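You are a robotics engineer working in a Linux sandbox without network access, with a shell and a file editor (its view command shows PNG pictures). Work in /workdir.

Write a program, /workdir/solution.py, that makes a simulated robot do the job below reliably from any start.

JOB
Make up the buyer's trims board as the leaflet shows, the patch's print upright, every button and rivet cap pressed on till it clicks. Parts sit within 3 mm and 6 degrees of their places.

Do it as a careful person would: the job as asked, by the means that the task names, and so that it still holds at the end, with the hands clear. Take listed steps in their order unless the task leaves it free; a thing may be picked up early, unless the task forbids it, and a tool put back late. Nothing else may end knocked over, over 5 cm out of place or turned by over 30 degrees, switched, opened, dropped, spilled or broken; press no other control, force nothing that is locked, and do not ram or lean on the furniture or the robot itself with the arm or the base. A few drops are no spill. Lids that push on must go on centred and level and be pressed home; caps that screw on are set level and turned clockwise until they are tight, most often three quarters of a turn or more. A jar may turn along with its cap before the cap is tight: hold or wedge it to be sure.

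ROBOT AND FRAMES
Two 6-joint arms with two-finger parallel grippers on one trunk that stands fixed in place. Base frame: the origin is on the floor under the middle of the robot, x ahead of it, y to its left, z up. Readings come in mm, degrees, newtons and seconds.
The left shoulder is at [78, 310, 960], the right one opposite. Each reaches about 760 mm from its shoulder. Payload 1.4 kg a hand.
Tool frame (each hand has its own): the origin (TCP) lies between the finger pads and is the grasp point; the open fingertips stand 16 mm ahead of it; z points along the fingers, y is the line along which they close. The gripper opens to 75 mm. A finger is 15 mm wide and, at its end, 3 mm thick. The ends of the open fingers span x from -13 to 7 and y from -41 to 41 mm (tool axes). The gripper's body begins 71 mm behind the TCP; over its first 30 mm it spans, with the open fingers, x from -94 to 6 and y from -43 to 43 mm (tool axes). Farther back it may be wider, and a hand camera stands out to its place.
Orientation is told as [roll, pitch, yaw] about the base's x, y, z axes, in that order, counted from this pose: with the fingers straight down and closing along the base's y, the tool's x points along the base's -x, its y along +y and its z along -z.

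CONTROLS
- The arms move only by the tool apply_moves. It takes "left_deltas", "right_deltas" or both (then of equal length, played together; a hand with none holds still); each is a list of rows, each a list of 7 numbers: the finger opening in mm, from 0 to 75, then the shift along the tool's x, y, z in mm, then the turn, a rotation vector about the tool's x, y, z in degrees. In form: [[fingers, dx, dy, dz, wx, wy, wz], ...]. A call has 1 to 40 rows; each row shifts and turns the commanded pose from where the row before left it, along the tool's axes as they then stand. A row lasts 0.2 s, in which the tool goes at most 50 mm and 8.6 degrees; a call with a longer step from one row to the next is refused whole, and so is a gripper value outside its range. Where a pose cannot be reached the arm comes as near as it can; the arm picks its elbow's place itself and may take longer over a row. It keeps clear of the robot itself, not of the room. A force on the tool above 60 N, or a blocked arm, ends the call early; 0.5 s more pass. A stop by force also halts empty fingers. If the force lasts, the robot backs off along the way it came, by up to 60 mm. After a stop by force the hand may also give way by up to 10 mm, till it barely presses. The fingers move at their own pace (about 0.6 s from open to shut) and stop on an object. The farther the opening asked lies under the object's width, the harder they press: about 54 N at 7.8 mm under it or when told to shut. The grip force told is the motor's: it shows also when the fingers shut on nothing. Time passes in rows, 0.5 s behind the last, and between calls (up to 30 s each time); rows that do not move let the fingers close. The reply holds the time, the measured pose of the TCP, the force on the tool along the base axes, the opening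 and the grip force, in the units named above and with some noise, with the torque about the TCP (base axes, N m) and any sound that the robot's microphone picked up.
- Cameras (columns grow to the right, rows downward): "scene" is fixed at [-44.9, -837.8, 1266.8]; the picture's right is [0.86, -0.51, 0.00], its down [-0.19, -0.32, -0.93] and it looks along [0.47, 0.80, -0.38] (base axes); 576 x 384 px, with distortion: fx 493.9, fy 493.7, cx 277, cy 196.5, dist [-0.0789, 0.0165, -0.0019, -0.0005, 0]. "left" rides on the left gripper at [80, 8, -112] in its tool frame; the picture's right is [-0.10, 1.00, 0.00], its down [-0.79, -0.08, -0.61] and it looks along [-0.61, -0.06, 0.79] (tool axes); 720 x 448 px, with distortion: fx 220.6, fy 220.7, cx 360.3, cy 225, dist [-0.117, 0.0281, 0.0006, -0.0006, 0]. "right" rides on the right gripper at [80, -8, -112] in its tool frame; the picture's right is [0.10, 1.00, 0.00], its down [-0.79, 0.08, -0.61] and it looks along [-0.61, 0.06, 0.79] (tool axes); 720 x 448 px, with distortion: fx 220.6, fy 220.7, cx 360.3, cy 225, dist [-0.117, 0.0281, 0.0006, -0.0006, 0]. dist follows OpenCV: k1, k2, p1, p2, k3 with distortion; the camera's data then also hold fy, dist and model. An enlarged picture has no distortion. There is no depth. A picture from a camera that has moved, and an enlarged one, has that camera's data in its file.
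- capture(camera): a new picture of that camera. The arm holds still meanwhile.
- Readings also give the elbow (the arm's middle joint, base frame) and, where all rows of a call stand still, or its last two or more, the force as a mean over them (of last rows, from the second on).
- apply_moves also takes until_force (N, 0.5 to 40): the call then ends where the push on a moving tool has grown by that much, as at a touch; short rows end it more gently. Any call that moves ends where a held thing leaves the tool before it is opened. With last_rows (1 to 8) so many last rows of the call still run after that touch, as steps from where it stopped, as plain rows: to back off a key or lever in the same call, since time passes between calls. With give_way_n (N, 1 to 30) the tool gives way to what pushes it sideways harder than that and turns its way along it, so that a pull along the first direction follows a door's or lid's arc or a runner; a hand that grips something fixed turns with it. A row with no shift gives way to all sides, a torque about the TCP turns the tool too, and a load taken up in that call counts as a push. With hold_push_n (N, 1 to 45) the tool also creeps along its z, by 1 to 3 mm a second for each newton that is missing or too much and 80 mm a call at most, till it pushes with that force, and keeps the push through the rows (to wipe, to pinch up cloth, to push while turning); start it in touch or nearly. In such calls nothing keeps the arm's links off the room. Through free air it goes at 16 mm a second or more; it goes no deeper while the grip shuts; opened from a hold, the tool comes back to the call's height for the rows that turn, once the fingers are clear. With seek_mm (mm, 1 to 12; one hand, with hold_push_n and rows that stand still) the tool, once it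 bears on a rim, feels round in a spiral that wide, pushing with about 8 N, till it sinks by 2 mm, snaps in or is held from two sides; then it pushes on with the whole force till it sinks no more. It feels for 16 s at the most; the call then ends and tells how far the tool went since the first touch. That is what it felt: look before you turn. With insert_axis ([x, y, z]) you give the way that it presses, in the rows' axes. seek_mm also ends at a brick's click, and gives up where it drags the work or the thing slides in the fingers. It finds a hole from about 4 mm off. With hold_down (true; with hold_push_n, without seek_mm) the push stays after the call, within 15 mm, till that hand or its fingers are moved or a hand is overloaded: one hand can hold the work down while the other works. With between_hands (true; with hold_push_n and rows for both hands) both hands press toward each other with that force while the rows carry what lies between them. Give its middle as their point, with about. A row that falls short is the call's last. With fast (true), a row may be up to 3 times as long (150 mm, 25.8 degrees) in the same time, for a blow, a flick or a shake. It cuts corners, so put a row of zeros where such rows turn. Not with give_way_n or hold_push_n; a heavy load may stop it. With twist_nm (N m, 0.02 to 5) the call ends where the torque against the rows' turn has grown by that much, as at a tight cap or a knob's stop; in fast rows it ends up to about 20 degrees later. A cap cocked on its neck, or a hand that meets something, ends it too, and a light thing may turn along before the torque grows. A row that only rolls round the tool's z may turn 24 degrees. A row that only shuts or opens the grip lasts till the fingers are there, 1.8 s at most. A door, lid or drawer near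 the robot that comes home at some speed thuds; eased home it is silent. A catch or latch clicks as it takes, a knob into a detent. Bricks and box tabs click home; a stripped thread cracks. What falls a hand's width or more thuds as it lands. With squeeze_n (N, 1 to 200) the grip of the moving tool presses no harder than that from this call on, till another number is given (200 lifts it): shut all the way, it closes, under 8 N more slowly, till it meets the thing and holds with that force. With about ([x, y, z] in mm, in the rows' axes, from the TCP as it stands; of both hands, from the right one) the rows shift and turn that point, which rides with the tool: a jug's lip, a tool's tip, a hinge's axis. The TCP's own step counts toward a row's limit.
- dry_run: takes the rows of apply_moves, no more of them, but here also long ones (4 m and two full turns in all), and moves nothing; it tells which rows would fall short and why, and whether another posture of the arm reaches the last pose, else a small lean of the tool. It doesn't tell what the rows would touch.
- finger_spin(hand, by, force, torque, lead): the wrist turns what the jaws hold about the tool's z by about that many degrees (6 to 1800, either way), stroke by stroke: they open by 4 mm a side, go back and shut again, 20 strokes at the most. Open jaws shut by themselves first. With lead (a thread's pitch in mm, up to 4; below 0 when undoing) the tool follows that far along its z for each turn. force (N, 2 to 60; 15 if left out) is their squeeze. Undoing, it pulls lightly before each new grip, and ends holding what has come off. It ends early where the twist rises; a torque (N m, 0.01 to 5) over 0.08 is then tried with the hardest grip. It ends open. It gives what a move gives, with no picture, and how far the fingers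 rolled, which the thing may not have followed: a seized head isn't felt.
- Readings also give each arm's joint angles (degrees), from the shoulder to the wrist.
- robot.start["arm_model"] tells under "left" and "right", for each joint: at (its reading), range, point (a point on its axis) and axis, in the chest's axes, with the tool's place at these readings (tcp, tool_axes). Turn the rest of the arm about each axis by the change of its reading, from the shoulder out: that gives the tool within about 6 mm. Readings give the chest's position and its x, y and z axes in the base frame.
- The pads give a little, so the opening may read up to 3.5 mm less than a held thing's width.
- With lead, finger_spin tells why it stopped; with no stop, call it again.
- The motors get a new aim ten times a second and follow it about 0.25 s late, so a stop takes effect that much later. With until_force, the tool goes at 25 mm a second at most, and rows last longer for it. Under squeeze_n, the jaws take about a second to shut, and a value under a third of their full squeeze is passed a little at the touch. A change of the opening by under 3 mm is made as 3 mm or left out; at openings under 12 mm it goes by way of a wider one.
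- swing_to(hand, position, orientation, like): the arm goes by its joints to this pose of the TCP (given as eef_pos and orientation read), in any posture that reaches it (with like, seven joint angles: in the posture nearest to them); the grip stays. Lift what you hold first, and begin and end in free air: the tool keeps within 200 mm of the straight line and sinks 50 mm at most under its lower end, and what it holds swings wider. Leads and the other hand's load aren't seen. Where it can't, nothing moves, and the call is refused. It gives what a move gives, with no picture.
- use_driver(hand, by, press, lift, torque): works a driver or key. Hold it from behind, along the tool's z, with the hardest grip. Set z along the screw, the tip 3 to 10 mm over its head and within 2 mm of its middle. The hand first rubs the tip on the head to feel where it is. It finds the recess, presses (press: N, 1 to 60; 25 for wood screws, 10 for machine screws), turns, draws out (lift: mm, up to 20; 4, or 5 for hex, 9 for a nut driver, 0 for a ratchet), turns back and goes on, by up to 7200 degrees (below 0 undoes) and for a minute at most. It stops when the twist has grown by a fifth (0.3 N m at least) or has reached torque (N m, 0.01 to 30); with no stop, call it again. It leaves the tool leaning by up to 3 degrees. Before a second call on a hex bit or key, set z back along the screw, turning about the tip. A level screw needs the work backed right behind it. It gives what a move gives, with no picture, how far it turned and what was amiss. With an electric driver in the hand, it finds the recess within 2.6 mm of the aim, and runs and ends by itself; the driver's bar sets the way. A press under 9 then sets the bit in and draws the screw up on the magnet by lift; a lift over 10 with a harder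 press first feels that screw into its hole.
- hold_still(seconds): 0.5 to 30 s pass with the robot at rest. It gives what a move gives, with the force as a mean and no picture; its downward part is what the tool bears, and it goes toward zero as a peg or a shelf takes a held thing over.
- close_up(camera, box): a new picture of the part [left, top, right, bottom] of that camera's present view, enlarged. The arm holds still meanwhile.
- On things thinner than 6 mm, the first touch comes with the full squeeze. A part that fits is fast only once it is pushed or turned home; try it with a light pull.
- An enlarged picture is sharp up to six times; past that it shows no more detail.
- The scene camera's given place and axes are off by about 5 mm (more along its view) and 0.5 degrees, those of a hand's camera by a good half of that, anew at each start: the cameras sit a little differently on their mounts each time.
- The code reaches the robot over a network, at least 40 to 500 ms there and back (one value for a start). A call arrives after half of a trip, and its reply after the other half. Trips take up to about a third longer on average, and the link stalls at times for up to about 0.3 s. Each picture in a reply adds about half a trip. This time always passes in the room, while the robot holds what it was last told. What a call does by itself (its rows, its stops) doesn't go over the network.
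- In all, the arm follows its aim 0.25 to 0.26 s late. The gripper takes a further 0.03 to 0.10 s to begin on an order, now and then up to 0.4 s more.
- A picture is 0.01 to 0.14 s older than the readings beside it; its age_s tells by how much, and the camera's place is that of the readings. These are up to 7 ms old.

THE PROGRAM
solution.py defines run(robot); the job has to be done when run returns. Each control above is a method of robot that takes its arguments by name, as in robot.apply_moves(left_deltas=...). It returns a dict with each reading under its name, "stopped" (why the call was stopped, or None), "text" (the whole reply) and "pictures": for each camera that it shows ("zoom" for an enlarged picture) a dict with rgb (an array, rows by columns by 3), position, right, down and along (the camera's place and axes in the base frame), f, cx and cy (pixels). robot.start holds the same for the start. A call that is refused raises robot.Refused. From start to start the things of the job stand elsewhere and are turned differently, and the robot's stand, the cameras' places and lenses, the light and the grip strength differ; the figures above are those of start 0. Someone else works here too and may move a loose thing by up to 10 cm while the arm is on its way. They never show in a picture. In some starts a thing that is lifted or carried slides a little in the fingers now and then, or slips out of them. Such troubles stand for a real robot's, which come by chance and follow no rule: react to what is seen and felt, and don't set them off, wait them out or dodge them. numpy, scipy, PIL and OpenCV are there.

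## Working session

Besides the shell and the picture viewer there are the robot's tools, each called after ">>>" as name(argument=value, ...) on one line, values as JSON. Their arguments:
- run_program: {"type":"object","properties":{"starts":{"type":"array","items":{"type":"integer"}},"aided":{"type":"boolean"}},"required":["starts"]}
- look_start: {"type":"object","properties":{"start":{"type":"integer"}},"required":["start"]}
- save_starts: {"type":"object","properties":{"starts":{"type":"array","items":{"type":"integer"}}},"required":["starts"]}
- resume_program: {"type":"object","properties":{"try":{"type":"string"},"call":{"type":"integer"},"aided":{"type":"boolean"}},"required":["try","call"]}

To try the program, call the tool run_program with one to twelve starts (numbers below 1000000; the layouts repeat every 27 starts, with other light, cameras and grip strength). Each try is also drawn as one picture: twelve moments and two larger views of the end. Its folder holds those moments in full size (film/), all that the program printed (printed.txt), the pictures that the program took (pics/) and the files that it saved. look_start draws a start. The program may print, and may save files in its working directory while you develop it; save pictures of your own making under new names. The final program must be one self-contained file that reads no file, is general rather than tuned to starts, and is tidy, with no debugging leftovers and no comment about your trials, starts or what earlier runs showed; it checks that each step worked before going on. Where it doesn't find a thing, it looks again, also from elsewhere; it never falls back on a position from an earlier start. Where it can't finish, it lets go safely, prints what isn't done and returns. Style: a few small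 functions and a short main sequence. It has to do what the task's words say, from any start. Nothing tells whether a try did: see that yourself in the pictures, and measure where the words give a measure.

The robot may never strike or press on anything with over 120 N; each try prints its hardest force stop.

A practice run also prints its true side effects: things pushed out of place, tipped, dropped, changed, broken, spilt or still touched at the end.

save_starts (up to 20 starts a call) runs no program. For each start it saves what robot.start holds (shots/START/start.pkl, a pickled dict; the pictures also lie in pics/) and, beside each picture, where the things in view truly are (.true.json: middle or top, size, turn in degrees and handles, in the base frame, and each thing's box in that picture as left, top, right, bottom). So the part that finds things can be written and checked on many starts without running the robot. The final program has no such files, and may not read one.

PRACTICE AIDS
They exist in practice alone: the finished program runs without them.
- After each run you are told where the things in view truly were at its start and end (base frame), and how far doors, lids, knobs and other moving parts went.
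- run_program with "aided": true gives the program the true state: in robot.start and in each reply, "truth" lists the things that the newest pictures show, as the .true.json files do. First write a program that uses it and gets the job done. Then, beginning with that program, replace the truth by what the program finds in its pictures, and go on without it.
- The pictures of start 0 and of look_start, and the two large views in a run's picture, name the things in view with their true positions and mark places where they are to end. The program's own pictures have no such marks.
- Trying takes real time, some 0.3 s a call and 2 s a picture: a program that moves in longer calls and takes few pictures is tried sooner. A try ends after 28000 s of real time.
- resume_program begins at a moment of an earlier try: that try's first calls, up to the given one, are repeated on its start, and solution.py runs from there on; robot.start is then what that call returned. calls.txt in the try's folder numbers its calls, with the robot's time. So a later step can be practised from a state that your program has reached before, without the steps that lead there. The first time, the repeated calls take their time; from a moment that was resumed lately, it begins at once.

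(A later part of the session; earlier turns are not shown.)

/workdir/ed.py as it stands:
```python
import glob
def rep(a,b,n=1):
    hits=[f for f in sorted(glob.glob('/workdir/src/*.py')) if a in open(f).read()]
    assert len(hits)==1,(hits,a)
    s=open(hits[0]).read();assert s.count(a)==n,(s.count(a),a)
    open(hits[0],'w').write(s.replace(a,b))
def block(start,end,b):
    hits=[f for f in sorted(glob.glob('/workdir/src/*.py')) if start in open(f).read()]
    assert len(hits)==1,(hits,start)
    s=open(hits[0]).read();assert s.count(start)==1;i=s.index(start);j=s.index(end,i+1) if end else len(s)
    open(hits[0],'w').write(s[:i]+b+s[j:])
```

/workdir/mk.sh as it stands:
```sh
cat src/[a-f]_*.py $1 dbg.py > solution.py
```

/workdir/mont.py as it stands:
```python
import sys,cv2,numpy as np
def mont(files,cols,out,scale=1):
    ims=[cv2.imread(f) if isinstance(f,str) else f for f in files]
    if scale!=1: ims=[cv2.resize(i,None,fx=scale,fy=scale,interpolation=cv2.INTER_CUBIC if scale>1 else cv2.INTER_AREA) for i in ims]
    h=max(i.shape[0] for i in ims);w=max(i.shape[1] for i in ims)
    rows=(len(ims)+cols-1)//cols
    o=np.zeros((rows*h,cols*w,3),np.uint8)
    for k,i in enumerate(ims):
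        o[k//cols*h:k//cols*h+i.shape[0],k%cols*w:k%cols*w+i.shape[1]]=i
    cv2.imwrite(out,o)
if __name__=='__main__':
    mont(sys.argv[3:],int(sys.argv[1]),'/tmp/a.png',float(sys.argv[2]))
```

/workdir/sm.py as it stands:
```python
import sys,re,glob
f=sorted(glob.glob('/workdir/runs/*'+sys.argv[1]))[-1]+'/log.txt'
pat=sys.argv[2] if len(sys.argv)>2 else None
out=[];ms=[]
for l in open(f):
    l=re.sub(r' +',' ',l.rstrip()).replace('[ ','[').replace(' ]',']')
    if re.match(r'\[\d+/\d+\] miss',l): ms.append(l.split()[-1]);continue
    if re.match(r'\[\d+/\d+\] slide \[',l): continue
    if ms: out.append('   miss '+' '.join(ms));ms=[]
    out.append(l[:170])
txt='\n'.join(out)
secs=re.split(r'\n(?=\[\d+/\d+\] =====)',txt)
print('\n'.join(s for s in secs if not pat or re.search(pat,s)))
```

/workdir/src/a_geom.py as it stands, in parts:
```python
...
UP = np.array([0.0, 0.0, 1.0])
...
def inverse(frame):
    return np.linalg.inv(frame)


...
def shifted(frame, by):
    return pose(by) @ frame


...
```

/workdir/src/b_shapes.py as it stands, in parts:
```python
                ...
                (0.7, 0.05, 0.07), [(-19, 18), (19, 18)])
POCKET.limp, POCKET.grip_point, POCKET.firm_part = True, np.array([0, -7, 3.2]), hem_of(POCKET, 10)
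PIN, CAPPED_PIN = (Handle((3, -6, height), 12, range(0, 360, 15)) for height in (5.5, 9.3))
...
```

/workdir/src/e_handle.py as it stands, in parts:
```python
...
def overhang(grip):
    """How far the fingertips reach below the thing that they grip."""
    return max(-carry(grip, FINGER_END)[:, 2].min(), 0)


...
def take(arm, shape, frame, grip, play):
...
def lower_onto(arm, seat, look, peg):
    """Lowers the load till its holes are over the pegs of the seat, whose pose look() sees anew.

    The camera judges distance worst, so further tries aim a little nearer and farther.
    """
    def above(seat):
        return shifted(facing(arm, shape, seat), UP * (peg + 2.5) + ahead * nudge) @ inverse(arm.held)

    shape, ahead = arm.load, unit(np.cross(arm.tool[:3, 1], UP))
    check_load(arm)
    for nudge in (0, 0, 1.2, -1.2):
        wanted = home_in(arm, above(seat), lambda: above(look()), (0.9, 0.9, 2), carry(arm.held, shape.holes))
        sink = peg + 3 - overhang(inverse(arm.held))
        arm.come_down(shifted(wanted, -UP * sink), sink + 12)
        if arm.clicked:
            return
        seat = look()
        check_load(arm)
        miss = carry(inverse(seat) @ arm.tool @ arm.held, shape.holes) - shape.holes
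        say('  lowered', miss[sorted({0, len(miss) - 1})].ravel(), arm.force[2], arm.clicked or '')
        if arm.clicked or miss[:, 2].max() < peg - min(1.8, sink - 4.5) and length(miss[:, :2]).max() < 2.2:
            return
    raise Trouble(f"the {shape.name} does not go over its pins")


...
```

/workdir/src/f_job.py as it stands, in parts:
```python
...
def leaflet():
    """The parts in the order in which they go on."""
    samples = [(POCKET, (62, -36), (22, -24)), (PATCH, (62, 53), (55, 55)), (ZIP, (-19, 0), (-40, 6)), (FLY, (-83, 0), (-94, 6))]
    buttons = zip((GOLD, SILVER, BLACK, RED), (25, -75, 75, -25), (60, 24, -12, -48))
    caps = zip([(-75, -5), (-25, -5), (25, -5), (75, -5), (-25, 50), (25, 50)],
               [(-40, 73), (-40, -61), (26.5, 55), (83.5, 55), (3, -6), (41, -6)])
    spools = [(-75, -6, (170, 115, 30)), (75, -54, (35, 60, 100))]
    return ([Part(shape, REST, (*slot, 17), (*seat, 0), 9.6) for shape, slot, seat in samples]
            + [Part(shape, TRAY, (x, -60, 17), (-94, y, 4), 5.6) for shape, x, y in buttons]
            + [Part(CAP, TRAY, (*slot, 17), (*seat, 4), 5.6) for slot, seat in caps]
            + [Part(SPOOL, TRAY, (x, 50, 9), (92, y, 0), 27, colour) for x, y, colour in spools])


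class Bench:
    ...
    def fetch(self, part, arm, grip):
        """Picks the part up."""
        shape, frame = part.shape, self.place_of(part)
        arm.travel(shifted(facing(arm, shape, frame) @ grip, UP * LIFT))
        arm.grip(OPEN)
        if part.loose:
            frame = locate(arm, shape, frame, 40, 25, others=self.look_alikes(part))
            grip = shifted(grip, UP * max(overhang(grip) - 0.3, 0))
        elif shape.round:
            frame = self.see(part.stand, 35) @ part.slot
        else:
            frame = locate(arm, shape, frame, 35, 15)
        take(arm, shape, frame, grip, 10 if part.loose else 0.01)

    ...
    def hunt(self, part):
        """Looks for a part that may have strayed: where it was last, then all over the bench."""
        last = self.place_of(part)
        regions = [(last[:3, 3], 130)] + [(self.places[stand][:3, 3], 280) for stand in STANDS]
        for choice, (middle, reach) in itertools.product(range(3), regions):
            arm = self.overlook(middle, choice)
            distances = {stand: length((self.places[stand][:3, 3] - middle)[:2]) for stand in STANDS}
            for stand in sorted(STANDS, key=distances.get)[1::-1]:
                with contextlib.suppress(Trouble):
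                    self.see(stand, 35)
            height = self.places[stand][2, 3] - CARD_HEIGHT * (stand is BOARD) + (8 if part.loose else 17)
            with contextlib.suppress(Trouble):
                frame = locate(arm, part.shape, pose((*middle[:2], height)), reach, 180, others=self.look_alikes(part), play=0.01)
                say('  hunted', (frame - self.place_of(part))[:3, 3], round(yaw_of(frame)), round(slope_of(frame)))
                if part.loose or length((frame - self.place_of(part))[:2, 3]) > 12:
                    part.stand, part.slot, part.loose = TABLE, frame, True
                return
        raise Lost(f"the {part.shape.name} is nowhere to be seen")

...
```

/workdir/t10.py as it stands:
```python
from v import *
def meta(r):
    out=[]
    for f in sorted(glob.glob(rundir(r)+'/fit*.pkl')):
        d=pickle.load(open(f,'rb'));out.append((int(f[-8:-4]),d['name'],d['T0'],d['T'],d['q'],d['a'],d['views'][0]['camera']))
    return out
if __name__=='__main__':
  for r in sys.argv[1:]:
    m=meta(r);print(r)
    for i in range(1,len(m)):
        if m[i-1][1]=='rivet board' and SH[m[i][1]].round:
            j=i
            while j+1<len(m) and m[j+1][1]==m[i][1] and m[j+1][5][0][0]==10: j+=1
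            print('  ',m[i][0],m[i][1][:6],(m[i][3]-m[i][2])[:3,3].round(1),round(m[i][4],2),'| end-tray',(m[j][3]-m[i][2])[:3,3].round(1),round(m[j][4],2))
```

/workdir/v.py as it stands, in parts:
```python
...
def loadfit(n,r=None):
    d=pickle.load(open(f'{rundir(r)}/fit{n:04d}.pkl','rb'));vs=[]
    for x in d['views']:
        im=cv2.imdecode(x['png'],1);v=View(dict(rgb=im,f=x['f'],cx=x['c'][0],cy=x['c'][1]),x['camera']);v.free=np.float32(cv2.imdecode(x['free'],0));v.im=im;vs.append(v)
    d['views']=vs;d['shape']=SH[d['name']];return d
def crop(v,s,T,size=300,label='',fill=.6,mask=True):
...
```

```bash
cd /workdir && for s in 7 9 12 19; do python3 sm.py 034_start$s '=====' | cut -c1-130 | grep -v '===== hunt'; done
```

```text
[7/46] ===== pocket [22. -24.]
[7/46] ===== work trims board 2246
[8/52] way [-220. 0. 0.]
[8/52] grip left yaw 75 tilt 15 1.1
   miss 3.62 0.46 0.59
[12/64] gripped [0.3 1.01 0.3] 2.8
[28/97] TEXT apply_moves left hand out of reach, approached as far as the arm can: row 3 (row 3: the arm would meet the robot's bo
[29/98] slid [-218.74 -1.17 -0.] [-1.51 0.66 0.38] -98 [3.2 0.8 7.1]
[30/102] grip left yaw 90 tilt 10 0.5
   miss 1.08 0.41 0.33
[34/116] pinch 54.8 54.6
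[34/116] gripped [-2.01 2.21 -0.55] 54.6
[36/121] held q0.54 [-0.08 2.99 -0.98] [4.4 0.1 -0.6] 54.6
   miss 1.98 0.52
[40/128] held q0.62 [-0.06 0.5 0.33] [7.4 -0.1 -0.2] 54.6
[40/128] lowered [0.47 0.81 7.26 0.47 0.73 7.26] 3.4
[42/133] seat [0.75 -0.42 -0.17 0.74 0.29 -0.18]
[47/141] hunted [-1.73 1.26 1.23] -84 0
[59/153] hunted [0.29 0.61 -0.] 0 0
[63/159] hunted [0.77 0.15 0.] 0 0
[75/169] hunted [-8.02 0.17 8.] 0 0
[75/169] TIME 179 {'swing_to': 19, 'n_swing_to': 22, 'apply_moves': 94, 'n_apply_moves': 65, 'close_up': 52, 'n_close_up': 82}
[7/46] ===== pocket [22. -24.]
[9/50] spot [354.35 209.85 730.58] -20 10.015793363317812 1152
[9/50] grip left yaw 90 tilt 10 0.5
   miss 2.93 0.45 0.35
[13/66] pinch 54.8 56.2
[13/68] pinch 54.1 55.1
[13/68] gripped [-0.94 1.2 -0.11] 55.1
[13/81] grip left yaw -90 tilt 10 0.4
   miss 2.82 0.3 1.05 0.92
[18/97] pinch 54.8 54.3
[18/97] gripped [0.12 1.31 -0.24] 54.3
[21/102] held q0.91 [0.4 0.57 0.25] [0.7 -1.6 -0.2] 54.3
   miss 1.64 2.71 2.01 1.41
[27/113] held q0.95 [0.08 -0.12 0.9] [-2.8 -0.1 0.5] 54.3
[27/113] lowered [-0.11 -0.85 4.97 -0.11 -0.53 4.91] 2.1
[29/118] seat [-0.45 -0.4 0.2 -0.45 -0.47 0.14]
[33/126] hunted [0.42 1.18 0.16] -91 0
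[45/138] hunted [0.47 0.46 0.] 0 0
[49/144] hunted [0.83 0.3 -0.] 0 0
[61/154] hunted [-4.96 0.14 8.] 0 0
[61/154] TIME 177 {'swing_to': 22, 'n_swing_to': 23, 'apply_moves': 102, 'n_apply_moves': 64, 'close_up': 41, 'n_close_up': 67}
[7/46] ===== pocket [22. -24.]
[7/46] ===== work trims board 2267
[9/50] way [-120. 0. 0.]
[9/50] grip right yaw 120 tilt 20 3.5
   miss 4.18 0.56 0.27
[14/62] gripped [-0.2 0.15 -0.44] 2.6
[24/82] slid [-124.46 6.86 -0.] [-0.73 -0.02 -0.42] -94 [5.4 -0.1 4.5]
[25/86] grip left yaw 90 tilt 30 14.1
   miss 3.01 0.43 0.38
[29/102] pinch 54.8 56.0
[29/104] pinch 54.2 52.8
[29/106] pinch 55.2 54.8
[29/106] gripped [-3.09 2. -2.08] 54.8
[31/111] held q0.81 [-0.03 1.08 0.44] [-1.9 -2.8 0.] 54.8
   miss 0.57
[34/116] held q0.84 [0.08 0.44 -0.17] [-0.2 -0.1 -0.1] 54.8
[34/116] lowered [-0.08 -0.26 10.81 -0.08 -0.34 10.8] 2.2
   miss 0.39
[37/121] held q0.84 [-0.05 -0.01 0.06] [-0. 0.8 0.1] 54.8
[37/121] lowered [0.02 -0.81 11.3 0.02 -0.73 10.71] 1.3
   miss 0.96
[40/126] held q0.83 [-0.06 0.02 -0.04] [-0.1 0.6 0.] 54.8
[40/126] lowered [-0.74 1.09 10.42 -0.74 1.08 10.18] 2.3
[42/131] seat [-0.82 1.21 0.1 -0.85 -0.39 -0.03]
[47/139] hunted [4.58 1.08 -2.5] -135 1
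[59/152] hunted [0.49 0.71 0.] 0 0
[63/158] hunted [0.7 0.24 -0.] 0 0
[75/168] hunted [-7.27 0.26 8.] 0 0
[75/168] TIME 204 {'swing_to': 20, 'n_swing_to': 22, 'apply_moves': 107, 'n_apply_moves': 66, 'close_up': 63, 'n_close_up': 80}
[7/54] ===== pocket [22. -24.]
[7/54] grip left yaw 90 tilt 10 0.1
   miss 2.8 0.21 0.61
[11/70] pinch 54.8 53.2
[11/72] pinch 55.6 55.1
[11/72] gripped [-0.5 0.38 0.23] 55.1
[13/77] held q0.60 [0.11 2.55 -2.58] [2.9 -0.5 -0.] 55.1
   miss 2.78 0.4
[17/84] held q0.66 [-0.14 0.99 0.88] [11.7 -0.1 -0.3] 55.1
[17/84] lowered [-0.28 0.33 7.39 -0.28 0.2 7.41] 3.2
[19/89] seat [0.59 0.41 -0.25 0.59 0.51 -0.29]
[23/97] hunted [-0.92 1.05 1.38] -87 0
[35/109] hunted [0.6 0.33 -0.] 0 0
[39/115] hunted [0.71 -0.12 0.] 0 0
[51/125] hunted [-6.88 -0.46 8.] 0 0
[51/125] TIME 128 {'swing_to': 19, 'n_swing_to': 22, 'apply_moves': 57, 'n_apply_moves': 41, 'close_up': 43, 'n_close_up': 62}
```

```bash
cd /workdir && cat > vv.py <<'E'
from v import *
size=int(sys.argv[1]);out=[]
for a in sys.argv[2:]:
    if '_' in a: r=a;continue
    d=loadfit(int(a),r);out.append(crop(d['views'][-1],d['shape'],d['T'],size,f"{r[9:]}:{a} q{d['q']:.2f}"))
mont(out,min(len(out),1800//size),'/tmp/a.png')
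E
python3 vv.py 450 034_start7 36 40 034_start19 13 17 034_start12 31 34 034_start9 21 27; python3 - <<'E'
from t10 import *
for n,name,T0,T,q,a,_ in meta('034_start19')[19:]: print(n,name[:8],round(q,2),T[:3,3].round(),end=' | ')
E
```

```text
20 trims bo 0.96 [357. 141. 755.] | 21 sample r 1.0 [477. 388. 742.] | 22 zip 0.98 [475. 408. 761.] | 23 zip 0.98 [475. 408. 761.] | 24 trims bo 0.92 [337. 144. 762.] | 25 rivet bo 1.0 [ 438. -201.  745.] | 26 silver b 0.72 [ 432. -103.  761.] | 27 silver b 0.72 [ 432. -103.  761.] | 28 silver b 0.41 [405.  17. 761.] | 29 silver b 0.4 [405.  17. 761.] | 30 silver b 0.33 [425. -69. 761.] | 31 silver b 0.33 [425. -69. 761.] | 32 silver b 0.31 [ 494. -115.  761.] | 33 silver b 0.3 [ 494. -117.  761.] | 34 silver b 0.35 [395.  18. 761.] | 35 silver b 0.34 [395.  18. 761.] | 36 trims bo 0.92 [338. 139. 758.] | 37 rivet bo 0.96 [ 437. -203.  744.] | 38 rivet ca 0.99 [ 447. -178.  760.] | 39 rivet ca 0.99 [ 447. -178.  760.] | 40 trims bo 0.93 [336. 142. 760.] | 41 rivet bo 0.98 [ 437. -202.  744.] | 42 spool 0.74 [ 514. -167.  760.] | 43 spool 0.76 [ 514. -167.  760.] | 44 spool 0.38 [578. -42. 760.] | 45 spool 0.38 [578. -42. 760.] | 46 spool 0.32 [627. -96. 760.] | 47 spool 0.32 [627. -96. 760.] | 48 spool 0.34 [ 625. -142.  760.] | 49 spool 0.33 [ 625. -142.  760.] | 50 spool 0.37 [ 627. -116.  760.] | 51 spool 0.35 [ 627. -116.  760.] | 
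```

View /tmp/a.png

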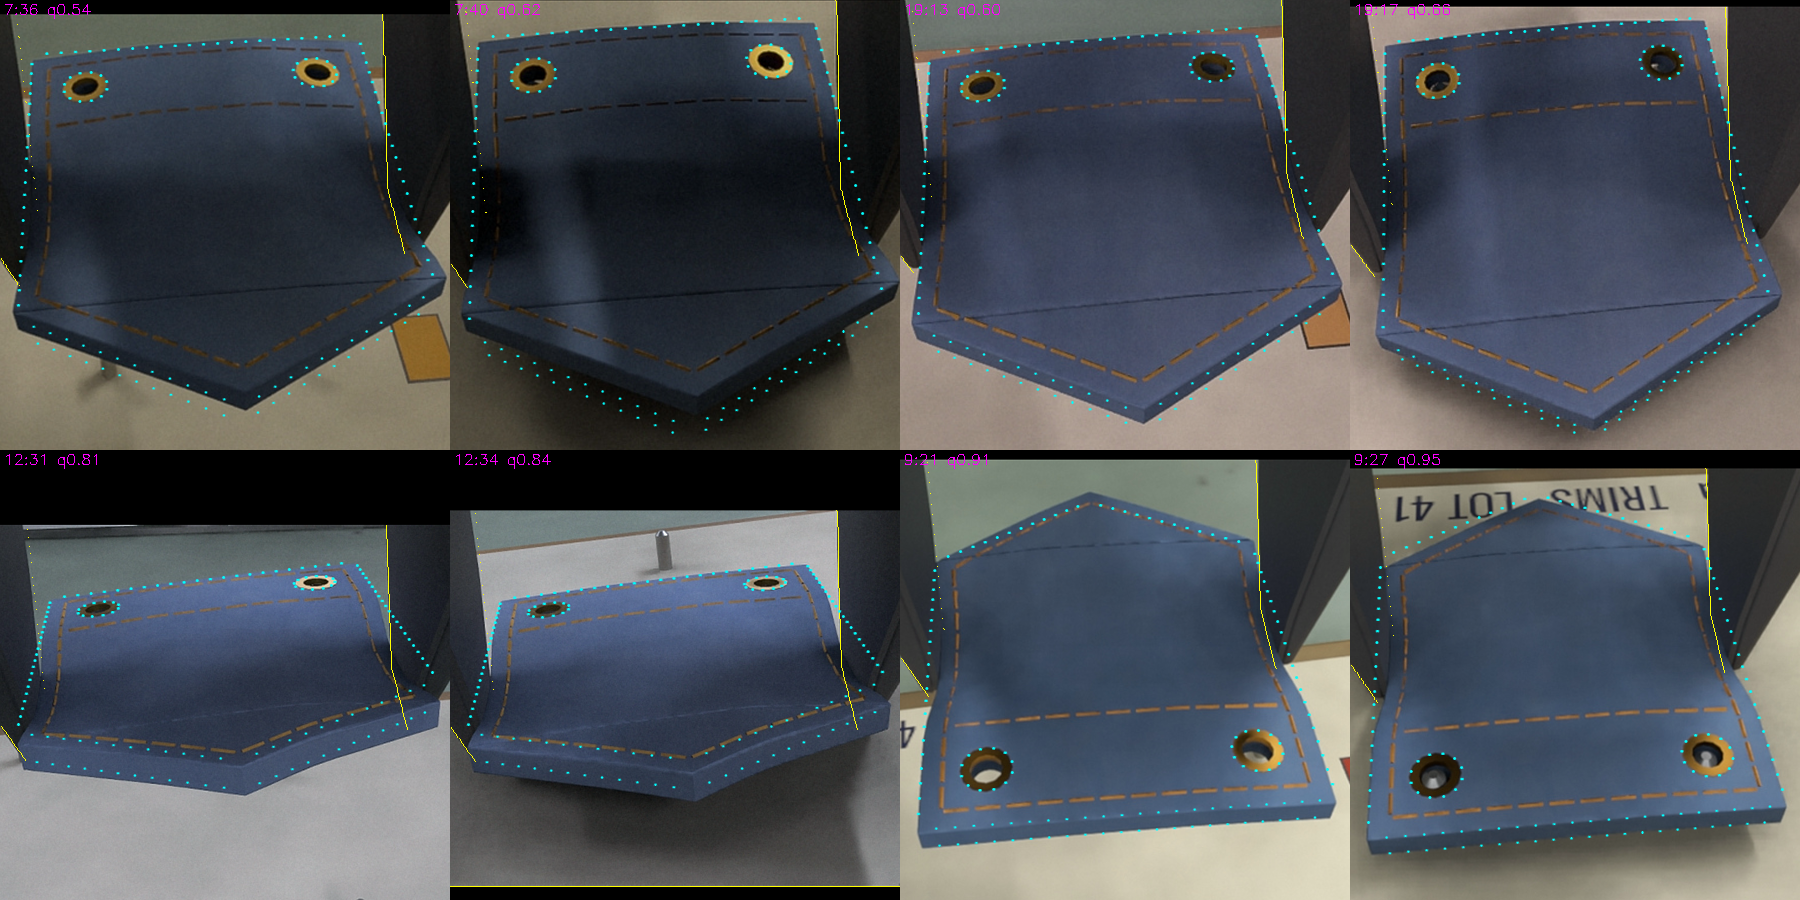

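```bash
cd /workdir && cat > /tmp/e3.py <<'E'
from ed import *
rep('np.array([0, -7, 3.2])','np.array([0, -10.5, 2])')
rep('''            grip = shifted(grip, UP * max(overhang(grip) - 0.3, 0))
        elif shape.round:''','''        elif shape.round:''')
rep('''        take(arm, shape, frame, grip, 10 if part.loose else 0.01)''','''        if part.loose or shape.limp:
            grip = shifted(grip, UP * max(overhang(grip) - 0.3, 0))
        take(arm, shape, frame, grip, 10 if part.loose else 0.01)''')
rep("arm.force[2], arm.clicked or '')\n        if arm.clicked or","round(overhang(inverse(arm.held)), 1), arm.clicked or '')\n        if arm.clicked or")
rep("(x, -60, 17)","(x, -60, 17.5)");rep("TRAY, (*slot, 17)","TRAY, (*slot, 17.4)");rep("(x, 50, 9)","(x, 50, 10.5)")
rep("(8 if part.loose else 17)","(8 if part.loose else part.slot[2, 3])")
E
PYTHONPATH=. python3 /tmp/e3.py; sh mk.sh
```

```text
(no output)
```

>>> run_program(starts=[1,2,5,6,8,10,11,13,15,16,17,20])

```text
start 1: the program ran to its end; ended at 327 s after 304 calls; force stops 0; side effects: none; picture: runs/035_start1/film.png
truly, at the start (base frame, mm): trims board middle [448.0, 88.0, 767.0], turned 161.0 degrees; button fly sample middle [538.0, 478.0, 767.0], turned -84.0 degrees; zip sample middle [545.0, 413.0, 769.0], turned -84.0 degrees; waistband patch middle [605.0, 335.0, 767.0], turned -84.0 degrees; pocket sample middle [511.0, 325.0, 767.0], turned -84.0 degrees; sample spool middle [558.0, -87.0, 775.0], turned -79.0 degrees; sample spool middle [588.0, -234.0, 775.0], turned -79.0 degrees; fly button middle [470.0, -207.0, 770.0], turned -79.0 degrees; fly button middle [450.0, -109.0, 770.0], turned -79.0 degrees; fly button middle [480.0, -256.0, 770.0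], turned -79.0 degrees; fly button middle [460.0, -158.0, 770.0], turned -79.0 degrees; rivet cap middle [514.0, -147.0, 769.0], turned -79.0 degrees; rivet cap middle [524.0, -196.0, 769.0], turned -79.0 degrees; rivet cap middle [534.0, -245.0, 769.0], turned -79.0 degrees; rivet cap middle [578.0, -185.0, 769.0], turned -79.0 degrees; rivet board middle [524.0, -170.0, 758.0], turned -79.0 degrees
truly, at the end (base frame, mm): trims board middle [435.0, 91.0, 767.0], turned 164.0 degrees; button fly sample middle [538.0, 478.0, 767.0], turned -84.0 degrees; zip sample middle [545.0, 413.0, 769.0], turned -84.0 degrees; waistband patch middle [605.0, 335.0, 767.0], turned -84.0 degrees; pocket sample middle [422.0, 125.0, 762.0], turned 164.0 degrees; sample spool middle [558.0, -87.0, 775.0], turned -79.0 degrees; sample spool middle [588.0, -234.0, 775.0], turned -79.0 degrees; fly button middle [470.0, -207.0, 770.0], turned -79.0 degrees; fly button middle [450.0, -109.0, 770.0], turned -79.0 degrees; fly button middle [480.0, -256.0, 770.0], turned -79.0 degrees; fly button middle [460.0, -158.0, 770.0], turned -79.0 degrees; rivet cap middle [504.0, -98.0, 769.0], turned -79.0 degrees; rivet cap middle [514.0, -147.0, 769.0], turned -79.0 degrees; rivet cap middle [524.0, -196.0, 769.0], turned -79.0 degrees; rivet cap middle [534.0, -245.0, 769.0], turned -79.0 degrees; rivet cap middle [568.0, -136.0, 769.0], turned -79.0 degrees
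GIVEN UP the patch cannot be got home
Stopped: the patch cannot be got home
Not done: patch, zip, fly, gold button, silver button, black button, red button, rivet cap, rivet cap, rivet cap, rivet cap, rivet cap, rivet cap, spool, spool

start 2: the program ran to its end; ended at 1596 s after 876 calls; force stops 0; side effects: none; picture: runs/035_start2/film.png
truly, at the start (base frame, mm): trims board middle [414.0, 114.0, 758.0], turned 163.0 degrees; button fly sample middle [403.0, 507.0, 758.0], turned -80.0 degrees; zip sample middle [415.0, 443.0, 760.0], turned -80.0 degrees; waistband patch middle [481.0, 370.0, 758.0], turned -80.0 degrees; pocket sample middle [388.0, 352.0, 758.0], turned -80.0 degrees; sample spool middle [573.0, -90.0, 766.0], turned -76.0 degrees; sample spool middle [610.0, -235.0, 766.0], turned -76.0 degrees; fly button middle [491.0, -214.0, 761.0], turned -76.0 degrees; fly button middle [467.0, -117.0, 761.0], turned -76.0 degrees; fly button middle [503.0, -262.0, 761.0], turned -76.0 degrees; fly button middle [479.0, -165.0, 761.0], turned -76.0 degrees; sample rest middle [418.0, 423.0, 747.0], turned -80.0 degrees; leaflet middle [705.0, 195.0, 871.0], turned -87.0 degrees; rivet board middle [543.0, -175.0, 749.0], turned -76.0 degrees
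truly, at the end (base frame, mm): trims board middle [424.0, 105.0, 758.0], turned 160.0 degrees; button fly sample middle [509.0, 66.0, 753.0], turned 160.0 degrees; zip sample middle [459.0, 86.0, 755.0], turned 160.0 degrees; waistband patch middle [352.0, 72.0, 753.0], turned 159.0 degrees; pocket sample middle [412.0, 139.0, 753.0], turned 160.0 degrees; sample spool middle [339.0, 143.0, 769.0], turned -39.0 degrees; sample spool middle [356.0, 187.0, 769.0], turned -21.0 degrees; fly button middle [491.0, 16.0, 760.0], turned -53.0 degrees; fly button middle [504.0, 50.0, 760.0], turned -63.0 degrees; fly button middle [516.0, 83.0, 760.0], turned -35.0 degrees; fly button middle [529.0, 117.0, 760.0], turned -55.0 degrees; rivet cap middle [436.0, 23.0, 759.0], turned -61.0 degrees; rivet cap middle [483.0, 148.0, 759.0], turned -48.0 degrees; rivet cap middle [380.0, 63.0, 759.0], turned -34.0 degrees; rivet cap middle [327.0, 83.0, 759.0], turned -23.0 degrees; rivet cap middle [423.0, 112.0, 759.0], turned -49.0 degrees
The board is made up.

start 5: the program ran to its end; ended at 15 s after 28 calls; force stops 0; side effects: none; picture: runs/035_start5/film.png
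truly, at the start (base frame, mm): trims board middle [501.0, 56.0, 767.0], turned -78.0 degrees; button fly sample middle [394.0, 443.0, 767.0], turned -65.0 degrees; zip sample middle [422.0, 384.0, 769.0], turned -65.0 degrees; waistband patch middle [505.0, 330.0, 767.0], turned -65.0 degrees; pocket sample middle [421.0, 291.0, 767.0], turned -65.0 degrees; sample spool middle [598.0, -148.0, 775.0], turned -66.0 degrees; sample spool middle [659.0, -285.0, 775.0], turned -66.0 degrees; fly button middle [538.0, -285.0, 770.0], turned -66.0 degrees; fly button middle [498.0, -193.0, 770.0], turned -66.0 degrees; fly button middle [559.0, -330.0, 770.0], turned -66.0 degrees; fly button middle [518.0, -239.0, 770.0], turned -66.0 degrees; sample rest middle [430.0, 366.0, 756.0], turned -65.0 degrees
truly, at the end (base frame, mm): trims board middle [501.0, 56.0, 767.0], turned -78.0 degrees; button fly sample middle [394.0, 443.0, 767.0], turned -65.0 degrees; zip sample middle [422.0, 384.0, 769.0], turned -65.0 degrees; waistband patch middle [505.0, 330.0, 767.0], turned -65.0 degrees; pocket sample middle [421.0, 291.0, 767.0], turned -65.0 degrees; sample spool middle [598.0, -148.0, 775.0], turned -66.0 degrees; sample spool middle [659.0, -285.0, 775.0], turned -66.0 degrees; fly button middle [538.0, -285.0, 770.0], turned -66.0 degrees; fly button middle [498.0, -193.0, 770.0], turned -66.0 degrees; fly button middle [559.0, -330.0, 770.0], turned -66.0 degrees; fly button middle [518.0, -239.0, 770.0], turned -66.0 degrees; sample rest middle [430.0, 366.0, 756.0], turned -65.0 degrees; seat bush middle [437.0, 555.0, 761.0], turned -83.0 degrees; beehive spring middle [497.0, 562.0, 765.0], turned -83.0 degrees; seat bush middle [430.0, 615.0, 761.0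], turned -83.0 degrees; tension nut middle [556.0, 569.0, 764.0], turned -83.0 degrees
Stopped: the left fingertips were not found
CRASH lear_up
    self.lift_clear()
    ~~~~~~~~~~~~~~~^^
  File "solution.py", line 1164, in lift_clear
    height = self.places[BOARD][2, 3] + LIFT + 20 - arm.aim[2, 3]
             ~~~~~~~~~~~^^^^^^^
KeyError: <<run_path>.Slab object at 0x7fb957fa8c20>

start 6: the program ran to its end; ended at 1761 s after 1084 calls; force stops 1, the hardest at 66 N; side effects: none; picture: runs/035_start6/film.png
truly, at the start (base frame, mm): trims board middle [520.0, 43.0, 760.0], turned 147.0 degrees; button fly sample middle [581.0, 398.0, 760.0], turned -113.0 degrees; zip sample middle [555.0, 338.0, 762.0], turned -113.0 degrees; waistband patch middle [571.0, 240.0, 760.0], turned -113.0 degrees; pocket sample middle [484.0, 277.0, 760.0], turned -113.0 degrees; sample spool middle [441.0, -151.0, 768.0], turned -87.0 degrees; sample spool middle [450.0, -300.0, 768.0], turned -87.0 degrees; fly button middle [337.0, -257.0, 764.0], turned -87.0 degrees; fly button middle [331.0, -157.0, 764.0], turned -87.0 degrees; fly button middle [340.0, -307.0, 764.0], turned -87.0 degrees; fly button middle [334.0, -207.0, 764.0], turned -87.0 degrees; rivet cap middle [386.0, -154.0, 763.0], turned -87.0 degrees; rivet cap middle [389.0, -204.0, 763.0], turned -87.0 degrees; rivet cap middle [392.0, -254.0, 763.0], turned -87.0 degrees; rivet cap middle [395.0, -304.0, 763.0], turned -87.0 degrees; rivet board middle [395.0, -229.0, 751.0], turned -87.0 degrees
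truly, at the end (base frame, mm): trims board middle [426.0, 123.0, 760.0], turned 150.0 degrees; button fly sample middle [503.0, 70.0, 755.0], turned 150.0 degrees; zip sample middle [457.0, 97.0, 757.0], turned 150.0 degrees; waistband patch middle [351.0, 102.0, 755.0], turned 150.0 degrees; pocket sample middle [420.0, 158.0, 755.0], turned 150.0 degrees; sample spool middle [349.0, 174.0, 771.0], turned -38.0 degrees; sample spool middle [373.0, 216.0, 771.0], turned -17.0 degrees; fly button middle [322.0, -241.0, 756.0], turned 134.0 degrees; fly button middle [495.0, 55.0, 763.0], turned -62.0 degrees; fly button middle [513.0, 86.0, 763.0], turned -33.0 degrees; fly button middle [531.0, 117.0, 763.0], turned -42.0 degrees; rivet cap middle [424.0, 40.0, 762.0], turned -54.0 degrees; rivet cap middle [491.0, 156.0, 762.0], turned -44.0 degrees; rivet cap middle [375.0, 88.0, 762.0], turned -30.0 degrees; rivet cap middle [326.0, 117.0, 762.0], turned -14.0 degrees; rivet cap middle [426.0, 129.0, 762.0], turned -41.0 degrees
GIVEN UP the gold button is nowhere to be seen
Not done: gold button

start 8: the program ran to its end; ended at 1551 s after 811 calls; force stops 0; side effects: none; picture: runs/035_start8/film.png
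truly, at the start (base frame, mm): trims board middle [431.0, 125.0, 763.0], turned 167.0 degrees; button fly sample middle [561.0, 480.0, 763.0], turned -100.0 degrees; zip sample middle [550.0, 416.0, 765.0], turned -100.0 degrees; waistband patch middle [587.0, 325.0, 763.0], turned -100.0 degrees; pocket sample middle [494.0, 341.0, 763.0], turned -100.0 degrees; sample spool middle [560.0, -99.0, 771.0], turned -119.0 degrees; sample spool middle [488.0, -231.0, 771.0], turned -119.0 degrees; fly button middle [416.0, -134.0, 766.0], turned -119.0 degrees; fly button middle [463.0, -46.0, 766.0], turned -119.0 degrees; fly button middle [392.0, -178.0, 766.0], turned -119.0 degrees; fly button middle [439.0, -90.0, 766.0], turned -119.0 degrees; rivet cap middle [440.0, -204.0, 765.0], turned -119.0 degrees; sample rest middle [546.0, 397.0, 753.0], turned -100.0 degrees; seat bush middle [570.0, 636.0, 758.0], turned -94.0 degrees
truly, at the end (base frame, mm): trims board middle [425.0, 129.0, 763.0], turned 168.0 degrees; button fly sample middle [515.0, 104.0, 758.0], turned 168.0 degrees; zip sample middle [462.0, 116.0, 760.0], turned 168.0 degrees; waistband patch middle [360.0, 88.0, 758.0], turned 168.0 degrees; pocket sample middle [410.0, 163.0, 758.0], turned 168.0 degrees; sample spool middle [336.0, 155.0, 774.0], turned -82.0 degrees; sample spool middle [347.0, 201.0, 774.0], turned -70.0 degrees; fly button middle [504.0, 51.0, 766.0], turned -105.0 degrees; fly button middle [512.0, 86.0, 766.0], turned -102.0 degrees; fly button middle [520.0, 121.0, 766.0], turned -78.0 degrees; fly button middle [527.0, 156.0, 766.0], turned -90.0 degrees; rivet cap middle [449.0, 50.0, 765.0], turned -106.0 degrees; rivet cap middle [477.0, 181.0, 765.0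], turned -91.0 degrees; rivet cap middle [332.0, 93.0, 765.0], turned -72.0 degrees; rivet cap middle [424.0, 136.0, 765.0], turned -82.0 degrees; rivet cap middle [386.0, 144.0, 765.0], turned -78.0 degrees
The board is made up.

start 10: the program ran to its end; ended at 871 s after 505 calls; force stops 0; side effects: trims base is still touched; trims button silver is still touched; trims button black is still touched; picture: runs/035_start10/film.png
truly, at the start (base frame, mm): trims board middle [544.0, -25.0, 763.0], turned -105.0 degrees; button fly sample middle [630.0, 327.0, 763.0], turned -108.0 degrees; zip sample middle [610.0, 265.0, 765.0], turned -108.0 degrees; waistband patch middle [633.0, 169.0, 763.0], turned -108.0 degrees; pocket sample middle [543.0, 199.0, 763.0], turned -108.0 degrees; sample spool middle [543.0, -277.0, 771.0], turned -116.0 degrees; sample spool middle [478.0, -413.0, 771.0], turned -116.0 degrees; fly button middle [401.0, -320.0, 766.0], turned -116.0 degrees; fly button middle [444.0, -230.0, 766.0], turned -116.0 degrees; fly button middle [379.0, -365.0, 766.0], turned -116.0 degrees; fly button middle [422.0, -275.0, 766.0], turned -116.0 degrees; rivet cap middle [450.0, -344.0, 765.0], turned -116.0 degrees; rivet cap middle [429.0, -389.0, 765.0], turned -116.0 degrees; rivet board middle [466.0, -324.0, 754.0], turned -116.0 degrees; sample rest middle [603.0, 246.0, 752.0], turned -108.0 degrees
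truly, at the end (base frame, mm): trims board middle [255.0, 26.0, 878.0], turned -64.0 degrees; button fly sample middle [233.0, 88.0, 945.0], turned -64.0 degrees; zip sample middle [249.0, 55.0, 905.0], turned -64.0 degrees; waistband patch middle [323.0, 1.0, 850.0], turned -64.0 degrees; pocket sample middle [236.0, 14.0, 849.0], turned -63.0 degrees; sample spool middle [541.0, -277.0, 771.0], turned -115.0 degrees; sample spool middle [476.0, -412.0, 771.0], turned -115.0 degrees; fly button middle [283.0, 87.0, 967.0], turned -28.0 degrees; fly button middle [249.0, 84.0, 956.0], turned -105.0 degrees; fly button middle [90.0, 31.0, 863.0], turned 125.0 degrees; fly button middle [420.0, -274.0, 766.0], turned -115.0 degrees; rivet cap middle [491.0, -253.0, 765.0], turned -115.0 degrees; rivet cap middle [470.0, -298.0, 765.0], turned -115.0 degrees; rivet cap middle [448.0, -343.0, 765.0], turned -115.0 degrees; rivet cap middle [427.0, -388.0, 765.0], turned -115.0 degrees; rivet board middle [463.0, -323.0, 754.0], turned -115.0 degrees
GIVEN UP the black button cannot be got home
Stopped: the left arm found no way: it found no way there; nothing moved
Not done: black button, red button, rivet cap, rivet cap, rivet cap, rivet cap, rivet cap, rivet cap, spool, spool

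start 11: the program ran to its end; ended at 13 s after 28 calls; force stops 0; side effects: none; picture: runs/035_start11/film.png
truly, at the start (base frame, mm): trims board middle [451.0, 104.0, 760.0], turned -176.0 degrees; button fly sample middle [531.0, 466.0, 760.0], turned -65.0 degrees; zip sample middle [558.0, 407.0, 762.0], turned -65.0 degrees; waistband patch middle [640.0, 352.0, 760.0], turned -65.0 degrees; pocket sample middle [558.0, 314.0, 760.0], turned -65.0 degrees; sample spool middle [480.0, -99.0, 768.0], turned -99.0 degrees; sample spool middle [456.0, -247.0, 768.0], turned -99.0 degrees; fly button middle [355.0, -180.0, 763.0], turned -99.0 degrees; fly button middle [371.0, -81.0, 763.0], turned -99.0 degrees; fly button middle [347.0, -229.0, 763.0], turned -99.0 degrees; fly button middle [363.0, -130.0, 763.0], turned -99.0 degrees; rivet cap middle [426.0, -90.0, 762.0], turned -99.0 degrees; rivet cap middle [418.0, -139.0, 762.0], turned -99.0 degrees; rivet cap middle [409.0, -189.0, 762.0], turned -99.0 degrees; rivet cap middle [401.0, -238.0, 762.0], turned -99.0 degrees; rivet cap middle [472.0, -148.0, 762.0], turned -99.0 degrees
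truly, at the end (base frame, mm): trims board middle [451.0, 104.0, 760.0], turned -176.0 degrees; button fly sample middle [531.0, 466.0, 760.0], turned -65.0 degrees; zip sample middle [558.0, 407.0, 762.0], turned -65.0 degrees; waistband patch middle [640.0, 352.0, 760.0], turned -65.0 degrees; pocket sample middle [558.0, 314.0, 760.0], turned -65.0 degrees; sample spool middle [480.0, -99.0, 768.0], turned -99.0 degrees; sample spool middle [456.0, -247.0, 768.0], turned -99.0 degrees; fly button middle [355.0, -180.0, 763.0], turned -99.0 degrees; fly button middle [371.0, -81.0, 763.0], turned -99.0 degrees; fly button middle [347.0, -229.0, 763.0], turned -99.0 degrees; fly button middle [363.0, -130.0, 763.0], turned -99.0 degrees; rivet cap middle [426.0, -90.0, 762.0], turned -99.0 degrees; rivet cap middle [418.0, -139.0, 762.0], turned -99.0 degrees; rivet cap middle [409.0, -189.0, 762.0], turned -99.0 degrees; rivet cap middle [401.0, -238.0, 762.0], turned -99.0 degrees; rivet cap middle [472.0, -148.0, 762.0], turned -99.0 degrees
Stopped: the left fingertips were not found
CRASH lear_up
    self.lift_clear()
    ~~~~~~~~~~~~~~~^^
  File "solution.py", line 1164, in lift_clear
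    height = self.places[BOARD][2, 3] + LIFT + 20 - arm.aim[2, 3]
             ~~~~~~~~~~~^^^^^^^
KeyError: <<run_path>.Slab object at 0x7f99b4098c20>

start 13: the program ran to its end; ended at 859 s after 564 calls; force stops 3, the hardest at 74 N; side effects: none; picture: runs/035_start13/film.png
truly, at the start (base frame, mm): trims board middle [502.0, 105.0, 762.0], turned -87.0 degrees; button fly sample middle [542.0, 484.0, 762.0], turned -127.0 degrees; zip sample middle [503.0, 433.0, 764.0], turned -127.0 degrees; waistband patch middle [493.0, 335.0, 762.0], turned -127.0 degrees; pocket sample middle [422.0, 390.0, 762.0], turned -127.0 degrees; sample spool middle [576.0, -143.0, 770.0], turned -112.0 degrees; sample spool middle [520.0, -282.0, 770.0], turned -112.0 degrees; fly button middle [436.0, -195.0, 766.0], turned -112.0 degrees; fly button middle [474.0, -102.0, 766.0], turned -112.0 degrees; fly button middle [418.0, -241.0, 766.0], turned -112.0 degrees; fly button middle [455.0, -148.0, 766.0], turned -112.0 degrees; rivet cap middle [469.0, -261.0, 765.0], turned -112.0 degrees; rivet board middle [501.0, -194.0, 753.0], turned -112.0 degrees; sample rest middle [491.0, 417.0, 752.0], turned -127.0 degrees
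truly, at the end (base frame, mm): trims board middle [329.0, 106.0, 762.0], turned -87.0 degrees; button fly sample middle [542.0, 484.0, 762.0], turned -127.0 degrees; zip sample middle [503.0, 433.0, 764.0], turned -127.0 degrees; waistband patch middle [265.0, -121.0, 745.0], turned -157.0 degrees; pocket sample middle [300.0, 84.0, 757.0], turned -88.0 degrees; sample spool middle [576.0, -143.0, 770.0], turned -112.0 degrees; sample spool middle [520.0, -282.0, 770.0], turned -112.0 degrees; fly button middle [436.0, -195.0, 766.0], turned -112.0 degrees; fly button middle [474.0, -102.0, 766.0], turned -112.0 degrees; fly button middle [418.0, -241.0, 766.0], turned -112.0 degrees; fly button middle [455.0, -148.0, 766.0], turned -112.0 degrees; rivet cap middle [525.0, -122.0, 765.0], turned -112.0 degrees; rivet cap middle [506.0, -169.0, 765.0], turned -112.0 degrees; rivet cap middle [487.0, -215.0, 765.0], turned -112.0 degrees; rivet cap middle [469.0, -261.0, 765.0], turned -112.0 degrees; rivet cap middle [557.0, -189.0, 765.0], turned -112.0 degrees
GIVEN UP the patch cannot be got home
Stopped: the patch cannot be got home
Not done: patch, zip, fly, gold button, silver button, black button, red button, rivet cap, rivet cap, rivet cap, rivet cap, rivet cap, rivet cap, spool, spool

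start 15: the program ran to its end; ended at 1963 s after 970 calls; force stops 0; side effects: none; picture: runs/035_start15/film.png
truly, at the start (base frame, mm): trims board middle [425.0, 101.0, 763.0], turned 164.0 degrees; button fly sample middle [628.0, 423.0, 763.0], turned -111.0 degrees; zip sample middle [605.0, 363.0, 765.0], turned -111.0 degrees; waistband patch middle [624.0, 266.0, 763.0], turned -111.0 degrees; pocket sample middle [537.0, 298.0, 763.0], turned -111.0 degrees; sample spool middle [498.0, -107.0, 771.0], turned -110.0 degrees; sample spool middle [448.0, -248.0, 771.0], turned -110.0 degrees; fly button middle [361.0, -164.0, 767.0], turned -110.0 degrees; fly button middle [394.0, -70.0, 767.0], turned -110.0 degrees; fly button middle [344.0, -211.0, 767.0], turned -110.0 degrees; fly button middle [378.0, -117.0, 767.0], turned -110.0 degrees; rivet cap middle [429.0, -136.0, 765.0], turned -110.0 degrees; rivet cap middle [413.0, -183.0, 765.0], turned -110.0 degrees; rivet cap middle [396.0, -230.0, 765.0], turned -110.0 degrees; rivet cap middle [465.0, -201.0, 765.0], turned -110.0 degrees; rivet board middle [426.0, -161.0, 754.0], turned -110.0 degrees
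truly, at the end (base frame, mm): trims board middle [410.0, 115.0, 763.0], turned 162.0 degrees; button fly sample middle [499.0, 81.0, 758.0], turned 162.0 degrees; zip sample middle [446.0, 98.0, 760.0], turned 162.0 degrees; waistband patch middle [340.0, 79.0, 758.0], turned 162.0 degrees; pocket sample middle [398.0, 150.0, 758.0], turned 162.0 degrees; sample spool middle [325.0, 149.0, 774.0], turned -79.0 degrees; sample spool middle [339.0, 195.0, 774.0], turned -60.0 degrees; fly button middle [482.0, 29.0, 766.0], turned -91.0 degrees; fly button middle [493.0, 63.0, 766.0], turned -92.0 degrees; fly button middle [504.0, 98.0, 766.0], turned -74.0 degrees; fly button middle [515.0, 132.0, 766.0], turned -81.0 degrees; rivet cap middle [426.0, 33.0, 765.0], turned -100.0 degrees; rivet cap middle [467.0, 161.0, 765.0], turned -80.0 degrees; rivet cap middle [368.0, 71.0, 765.0], turned -86.0 degrees; rivet cap middle [314.0, 88.0, 765.0], turned -62.0 degrees; rivet cap middle [410.0, 121.0, 765.0], turned -87.0 degrees
The board is made up.

start 16: the program ran to its end; ended at 393 s after 283 calls; force stops 0; side effects: none; picture: runs/035_start16/film.png
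truly, at the start (base frame, mm): trims board middle [450.0, 56.0, 751.0], turned -88.0 degrees; button fly sample middle [587.0, 426.0, 751.0], turned -95.0 degrees; zip sample middle [582.0, 361.0, 753.0], turned -95.0 degrees; waistband patch middle [627.0, 273.0, 751.0], turned -95.0 degrees; pocket sample middle [532.0, 280.0, 751.0], turned -95.0 degrees; sample spool middle [638.0, -228.0, 759.0], turned -126.0 degrees; sample spool middle [550.0, -349.0, 759.0], turned -126.0 degrees; fly button middle [490.0, -244.0, 754.0], turned -126.0 degrees; fly button middle [549.0, -163.0, 754.0], turned -126.0 degrees; fly button middle [461.0, -285.0, 754.0], turned -126.0 degrees; fly button middle [520.0, -204.0, 754.0], turned -126.0 degrees; rivet board middle [553.0, -259.0, 742.0], turned -126.0 degrees; sample rest middle [580.0, 341.0, 740.0], turned -95.0 degrees
truly, at the end (base frame, mm): trims board middle [404.0, 52.0, 751.0], turned -95.0 degrees; button fly sample middle [587.0, 426.0, 751.0], turned -95.0 degrees; zip sample middle [582.0, 361.0, 753.0], turned -95.0 degrees; waistband patch middle [627.0, 273.0, 751.0], turned -95.0 degrees; pocket sample middle [370.0, 33.0, 746.0], turned -96.0 degrees; sample spool middle [638.0, -228.0, 759.0], turned -126.0 degrees; sample spool middle [550.0, -349.0, 759.0], turned -126.0 degrees; fly button middle [490.0, -244.0, 754.0], turned -126.0 degrees; fly button middle [549.0, -163.0, 754.0], turned -126.0 degrees; fly button middle [461.0, -285.0, 754.0], turned -126.0 degrees; fly button middle [520.0, -204.0, 754.0], turned -126.0 degrees; rivet cap middle [593.0, -196.0, 753.0], turned -126.0 degrees; rivet cap middle [564.0, -236.0, 753.0], turned -126.0 degrees; rivet cap middle [535.0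, -277.0, 753.0], turned -126.0 degrees; rivet cap middle [505.0, -317.0, 753.0], turned -126.0 degrees; rivet cap middle [609.0, -268.0, 753.0], turned -126.0 degrees
GIVEN UP the patch cannot be got home
Stopped: the patch cannot be got home
Not done: patch, zip, fly, gold button, silver button, black button, red button, rivet cap, rivet cap, rivet cap, rivet cap, rivet cap, rivet cap, spool, spool

start 17: the program ran to its end; ended at 1344 s after 748 calls; force stops 0; side effects: none; picture: runs/035_start17/film.png
truly, at the start (base frame, mm): trims board middle [440.0, 125.0, 755.0], turned 175.0 degrees; button fly sample middle [476.0, 515.0, 755.0], turned -86.0 degrees; zip sample middle [481.0, 450.0, 757.0], turned -86.0 degrees; waistband patch middle [538.0, 370.0, 755.0], turned -86.0 degrees; pocket sample middle [445.0, 363.0, 755.0], turned -86.0 degrees; sample spool middle [469.0, -37.0, 763.0], turned -69.0 degrees; sample spool middle [521.0, -177.0, 763.0], turned -69.0 degrees; fly button middle [401.0, -169.0, 759.0], turned -69.0 degrees; fly button middle [366.0, -75.0, 759.0], turned -69.0 degrees; fly button middle [418.0, -216.0, 759.0], turned -69.0 degrees; fly button middle [383.0, -122.0, 759.0], turned -69.0 degrees; rivet cap middle [417.0, -56.0, 757.0], turned -69.0 degrees; rivet cap middle [435.0, -103.0, 757.0], turned -69.0 degrees; rivet board middle [448.0, -124.0, 746.0], turned -69.0 degrees; sample rest middle [482.0, 430.0, 745.0], turned -86.0 degrees; leaflet middle [732.0, 170.0, 869.0], turned -96.0 degrees
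truly, at the end (base frame, mm): trims board middle [440.0, 129.0, 755.0], turned 175.0 degrees; button fly sample middle [533.0, 116.0, 750.0], turned 175.0 degrees; zip sample middle [479.0, 121.0, 752.0], turned 175.0 degrees; waistband patch middle [380.0, 78.0, 750.0], turned 175.0 degrees; pocket sample middle [420.0, 162.0, 750.0], turned 175.0 degrees; sample spool middle [349.0, 143.0, 766.0], turned -62.0 degrees; sample spool middle [353.0, 191.0, 766.0], turned -29.0 degrees; fly button middle [529.0, 62.0, 758.0], turned -42.0 degrees; fly button middle [532.0, 97.0, 758.0], turned -39.0 degrees; fly button middle [535.0, 133.0, 758.0], turned 9.0 degrees; fly button middle [538.0, 169.0, 758.0], turned -33.0 degrees; rivet cap middle [474.0, 53.0, 757.0], turned -60.0 degrees; rivet cap middle [485.0, 187.0, 757.0], turned -37.0 degrees; sample rest middle [482.0, 430.0, 745.0], turned -86.0 degrees; seat bush middle [523.0, 624.0, 750.0], turned -95.0 degrees; seat bush middle [528.0, 684.0, 750.0], turned -95.0 degrees
The board is made up.

start 20: the program ran to its end; ended at 13 s after 28 calls; force stops 0; side effects: none; picture: runs/035_start20/film.png
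truly, at the start (base frame, mm): trims board middle [450.0, -10.0, 761.0], turned 13.0 degrees; button fly sample middle [448.0, 344.0, 761.0], turned -86.0 degrees; zip sample middle [452.0, 279.0, 763.0], turned -86.0 degrees; waistband patch middle [511.0, 199.0, 761.0], turned -86.0 degrees; pocket sample middle [417.0, 192.0, 761.0], turned -86.0 degrees; sample spool middle [584.0, -214.0, 769.0], turned -104.0 degrees; sample spool middle [549.0, -359.0, 769.0], turned -104.0 degrees; fly button middle [454.0, -285.0, 764.0], turned -104.0 degrees; fly button middle [477.0, -188.0, 764.0], turned -104.0 degrees; fly button middle [442.0, -333.0, 764.0], turned -104.0 degrees; fly button middle [465.0, -236.0, 764.0], turned -104.0 degrees; rivet board middle [518.0, -275.0, 752.0], turned -104.0 degrees; sample rest middle [454.0, 259.0, 751.0], turned -86.0 degrees
truly, at the end (base frame, mm): trims board middle [450.0, -10.0, 761.0], turned 13.0 degrees; button fly sample middle [448.0, 344.0, 761.0], turned -86.0 degrees; zip sample middle [452.0, 279.0, 763.0], turned -86.0 degrees; waistband patch middle [511.0, 199.0, 761.0], turned -86.0 degrees; pocket sample middle [417.0, 192.0, 761.0], turned -86.0 degrees; sample spool middle [584.0, -214.0, 769.0], turned -104.0 degrees; sample spool middle [549.0, -359.0, 769.0], turned -104.0 degrees; fly button middle [454.0, -285.0, 764.0], turned -104.0 degrees; fly button middle [477.0, -188.0, 764.0], turned -104.0 degrees; fly button middle [442.0, -333.0, 764.0], turned -104.0 degrees; fly button middle [465.0, -236.0, 764.0], turned -104.0 degrees; sample rest middle [454.0, 259.0, 751.0], turned -86.0 degrees; rivet board middle [518.0, -275.0, 752.0], turned -104.0 degrees; seat bush middle [573.0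, 485.0, 756.0], turned -94.0 degrees; seat bush middle [577.0, 545.0, 756.0], turned -94.0 degrees; beehive spring middle [633.0, 481.0, 760.0], turned -94.0 degrees
Stopped: the left fingertips were not found
CRASH lear_up
    self.lift_clear()
    ~~~~~~~~~~~~~~~^^
  File "solution.py", line 1164, in lift_clear
    height = self.places[BOARD][2, 3] + LIFT + 20 - arm.aim[2, 3]
             ~~~~~~~~~~~^^^^^^^
KeyError: <<run_path>.Slab object at 0x7f460cda4c20>
```

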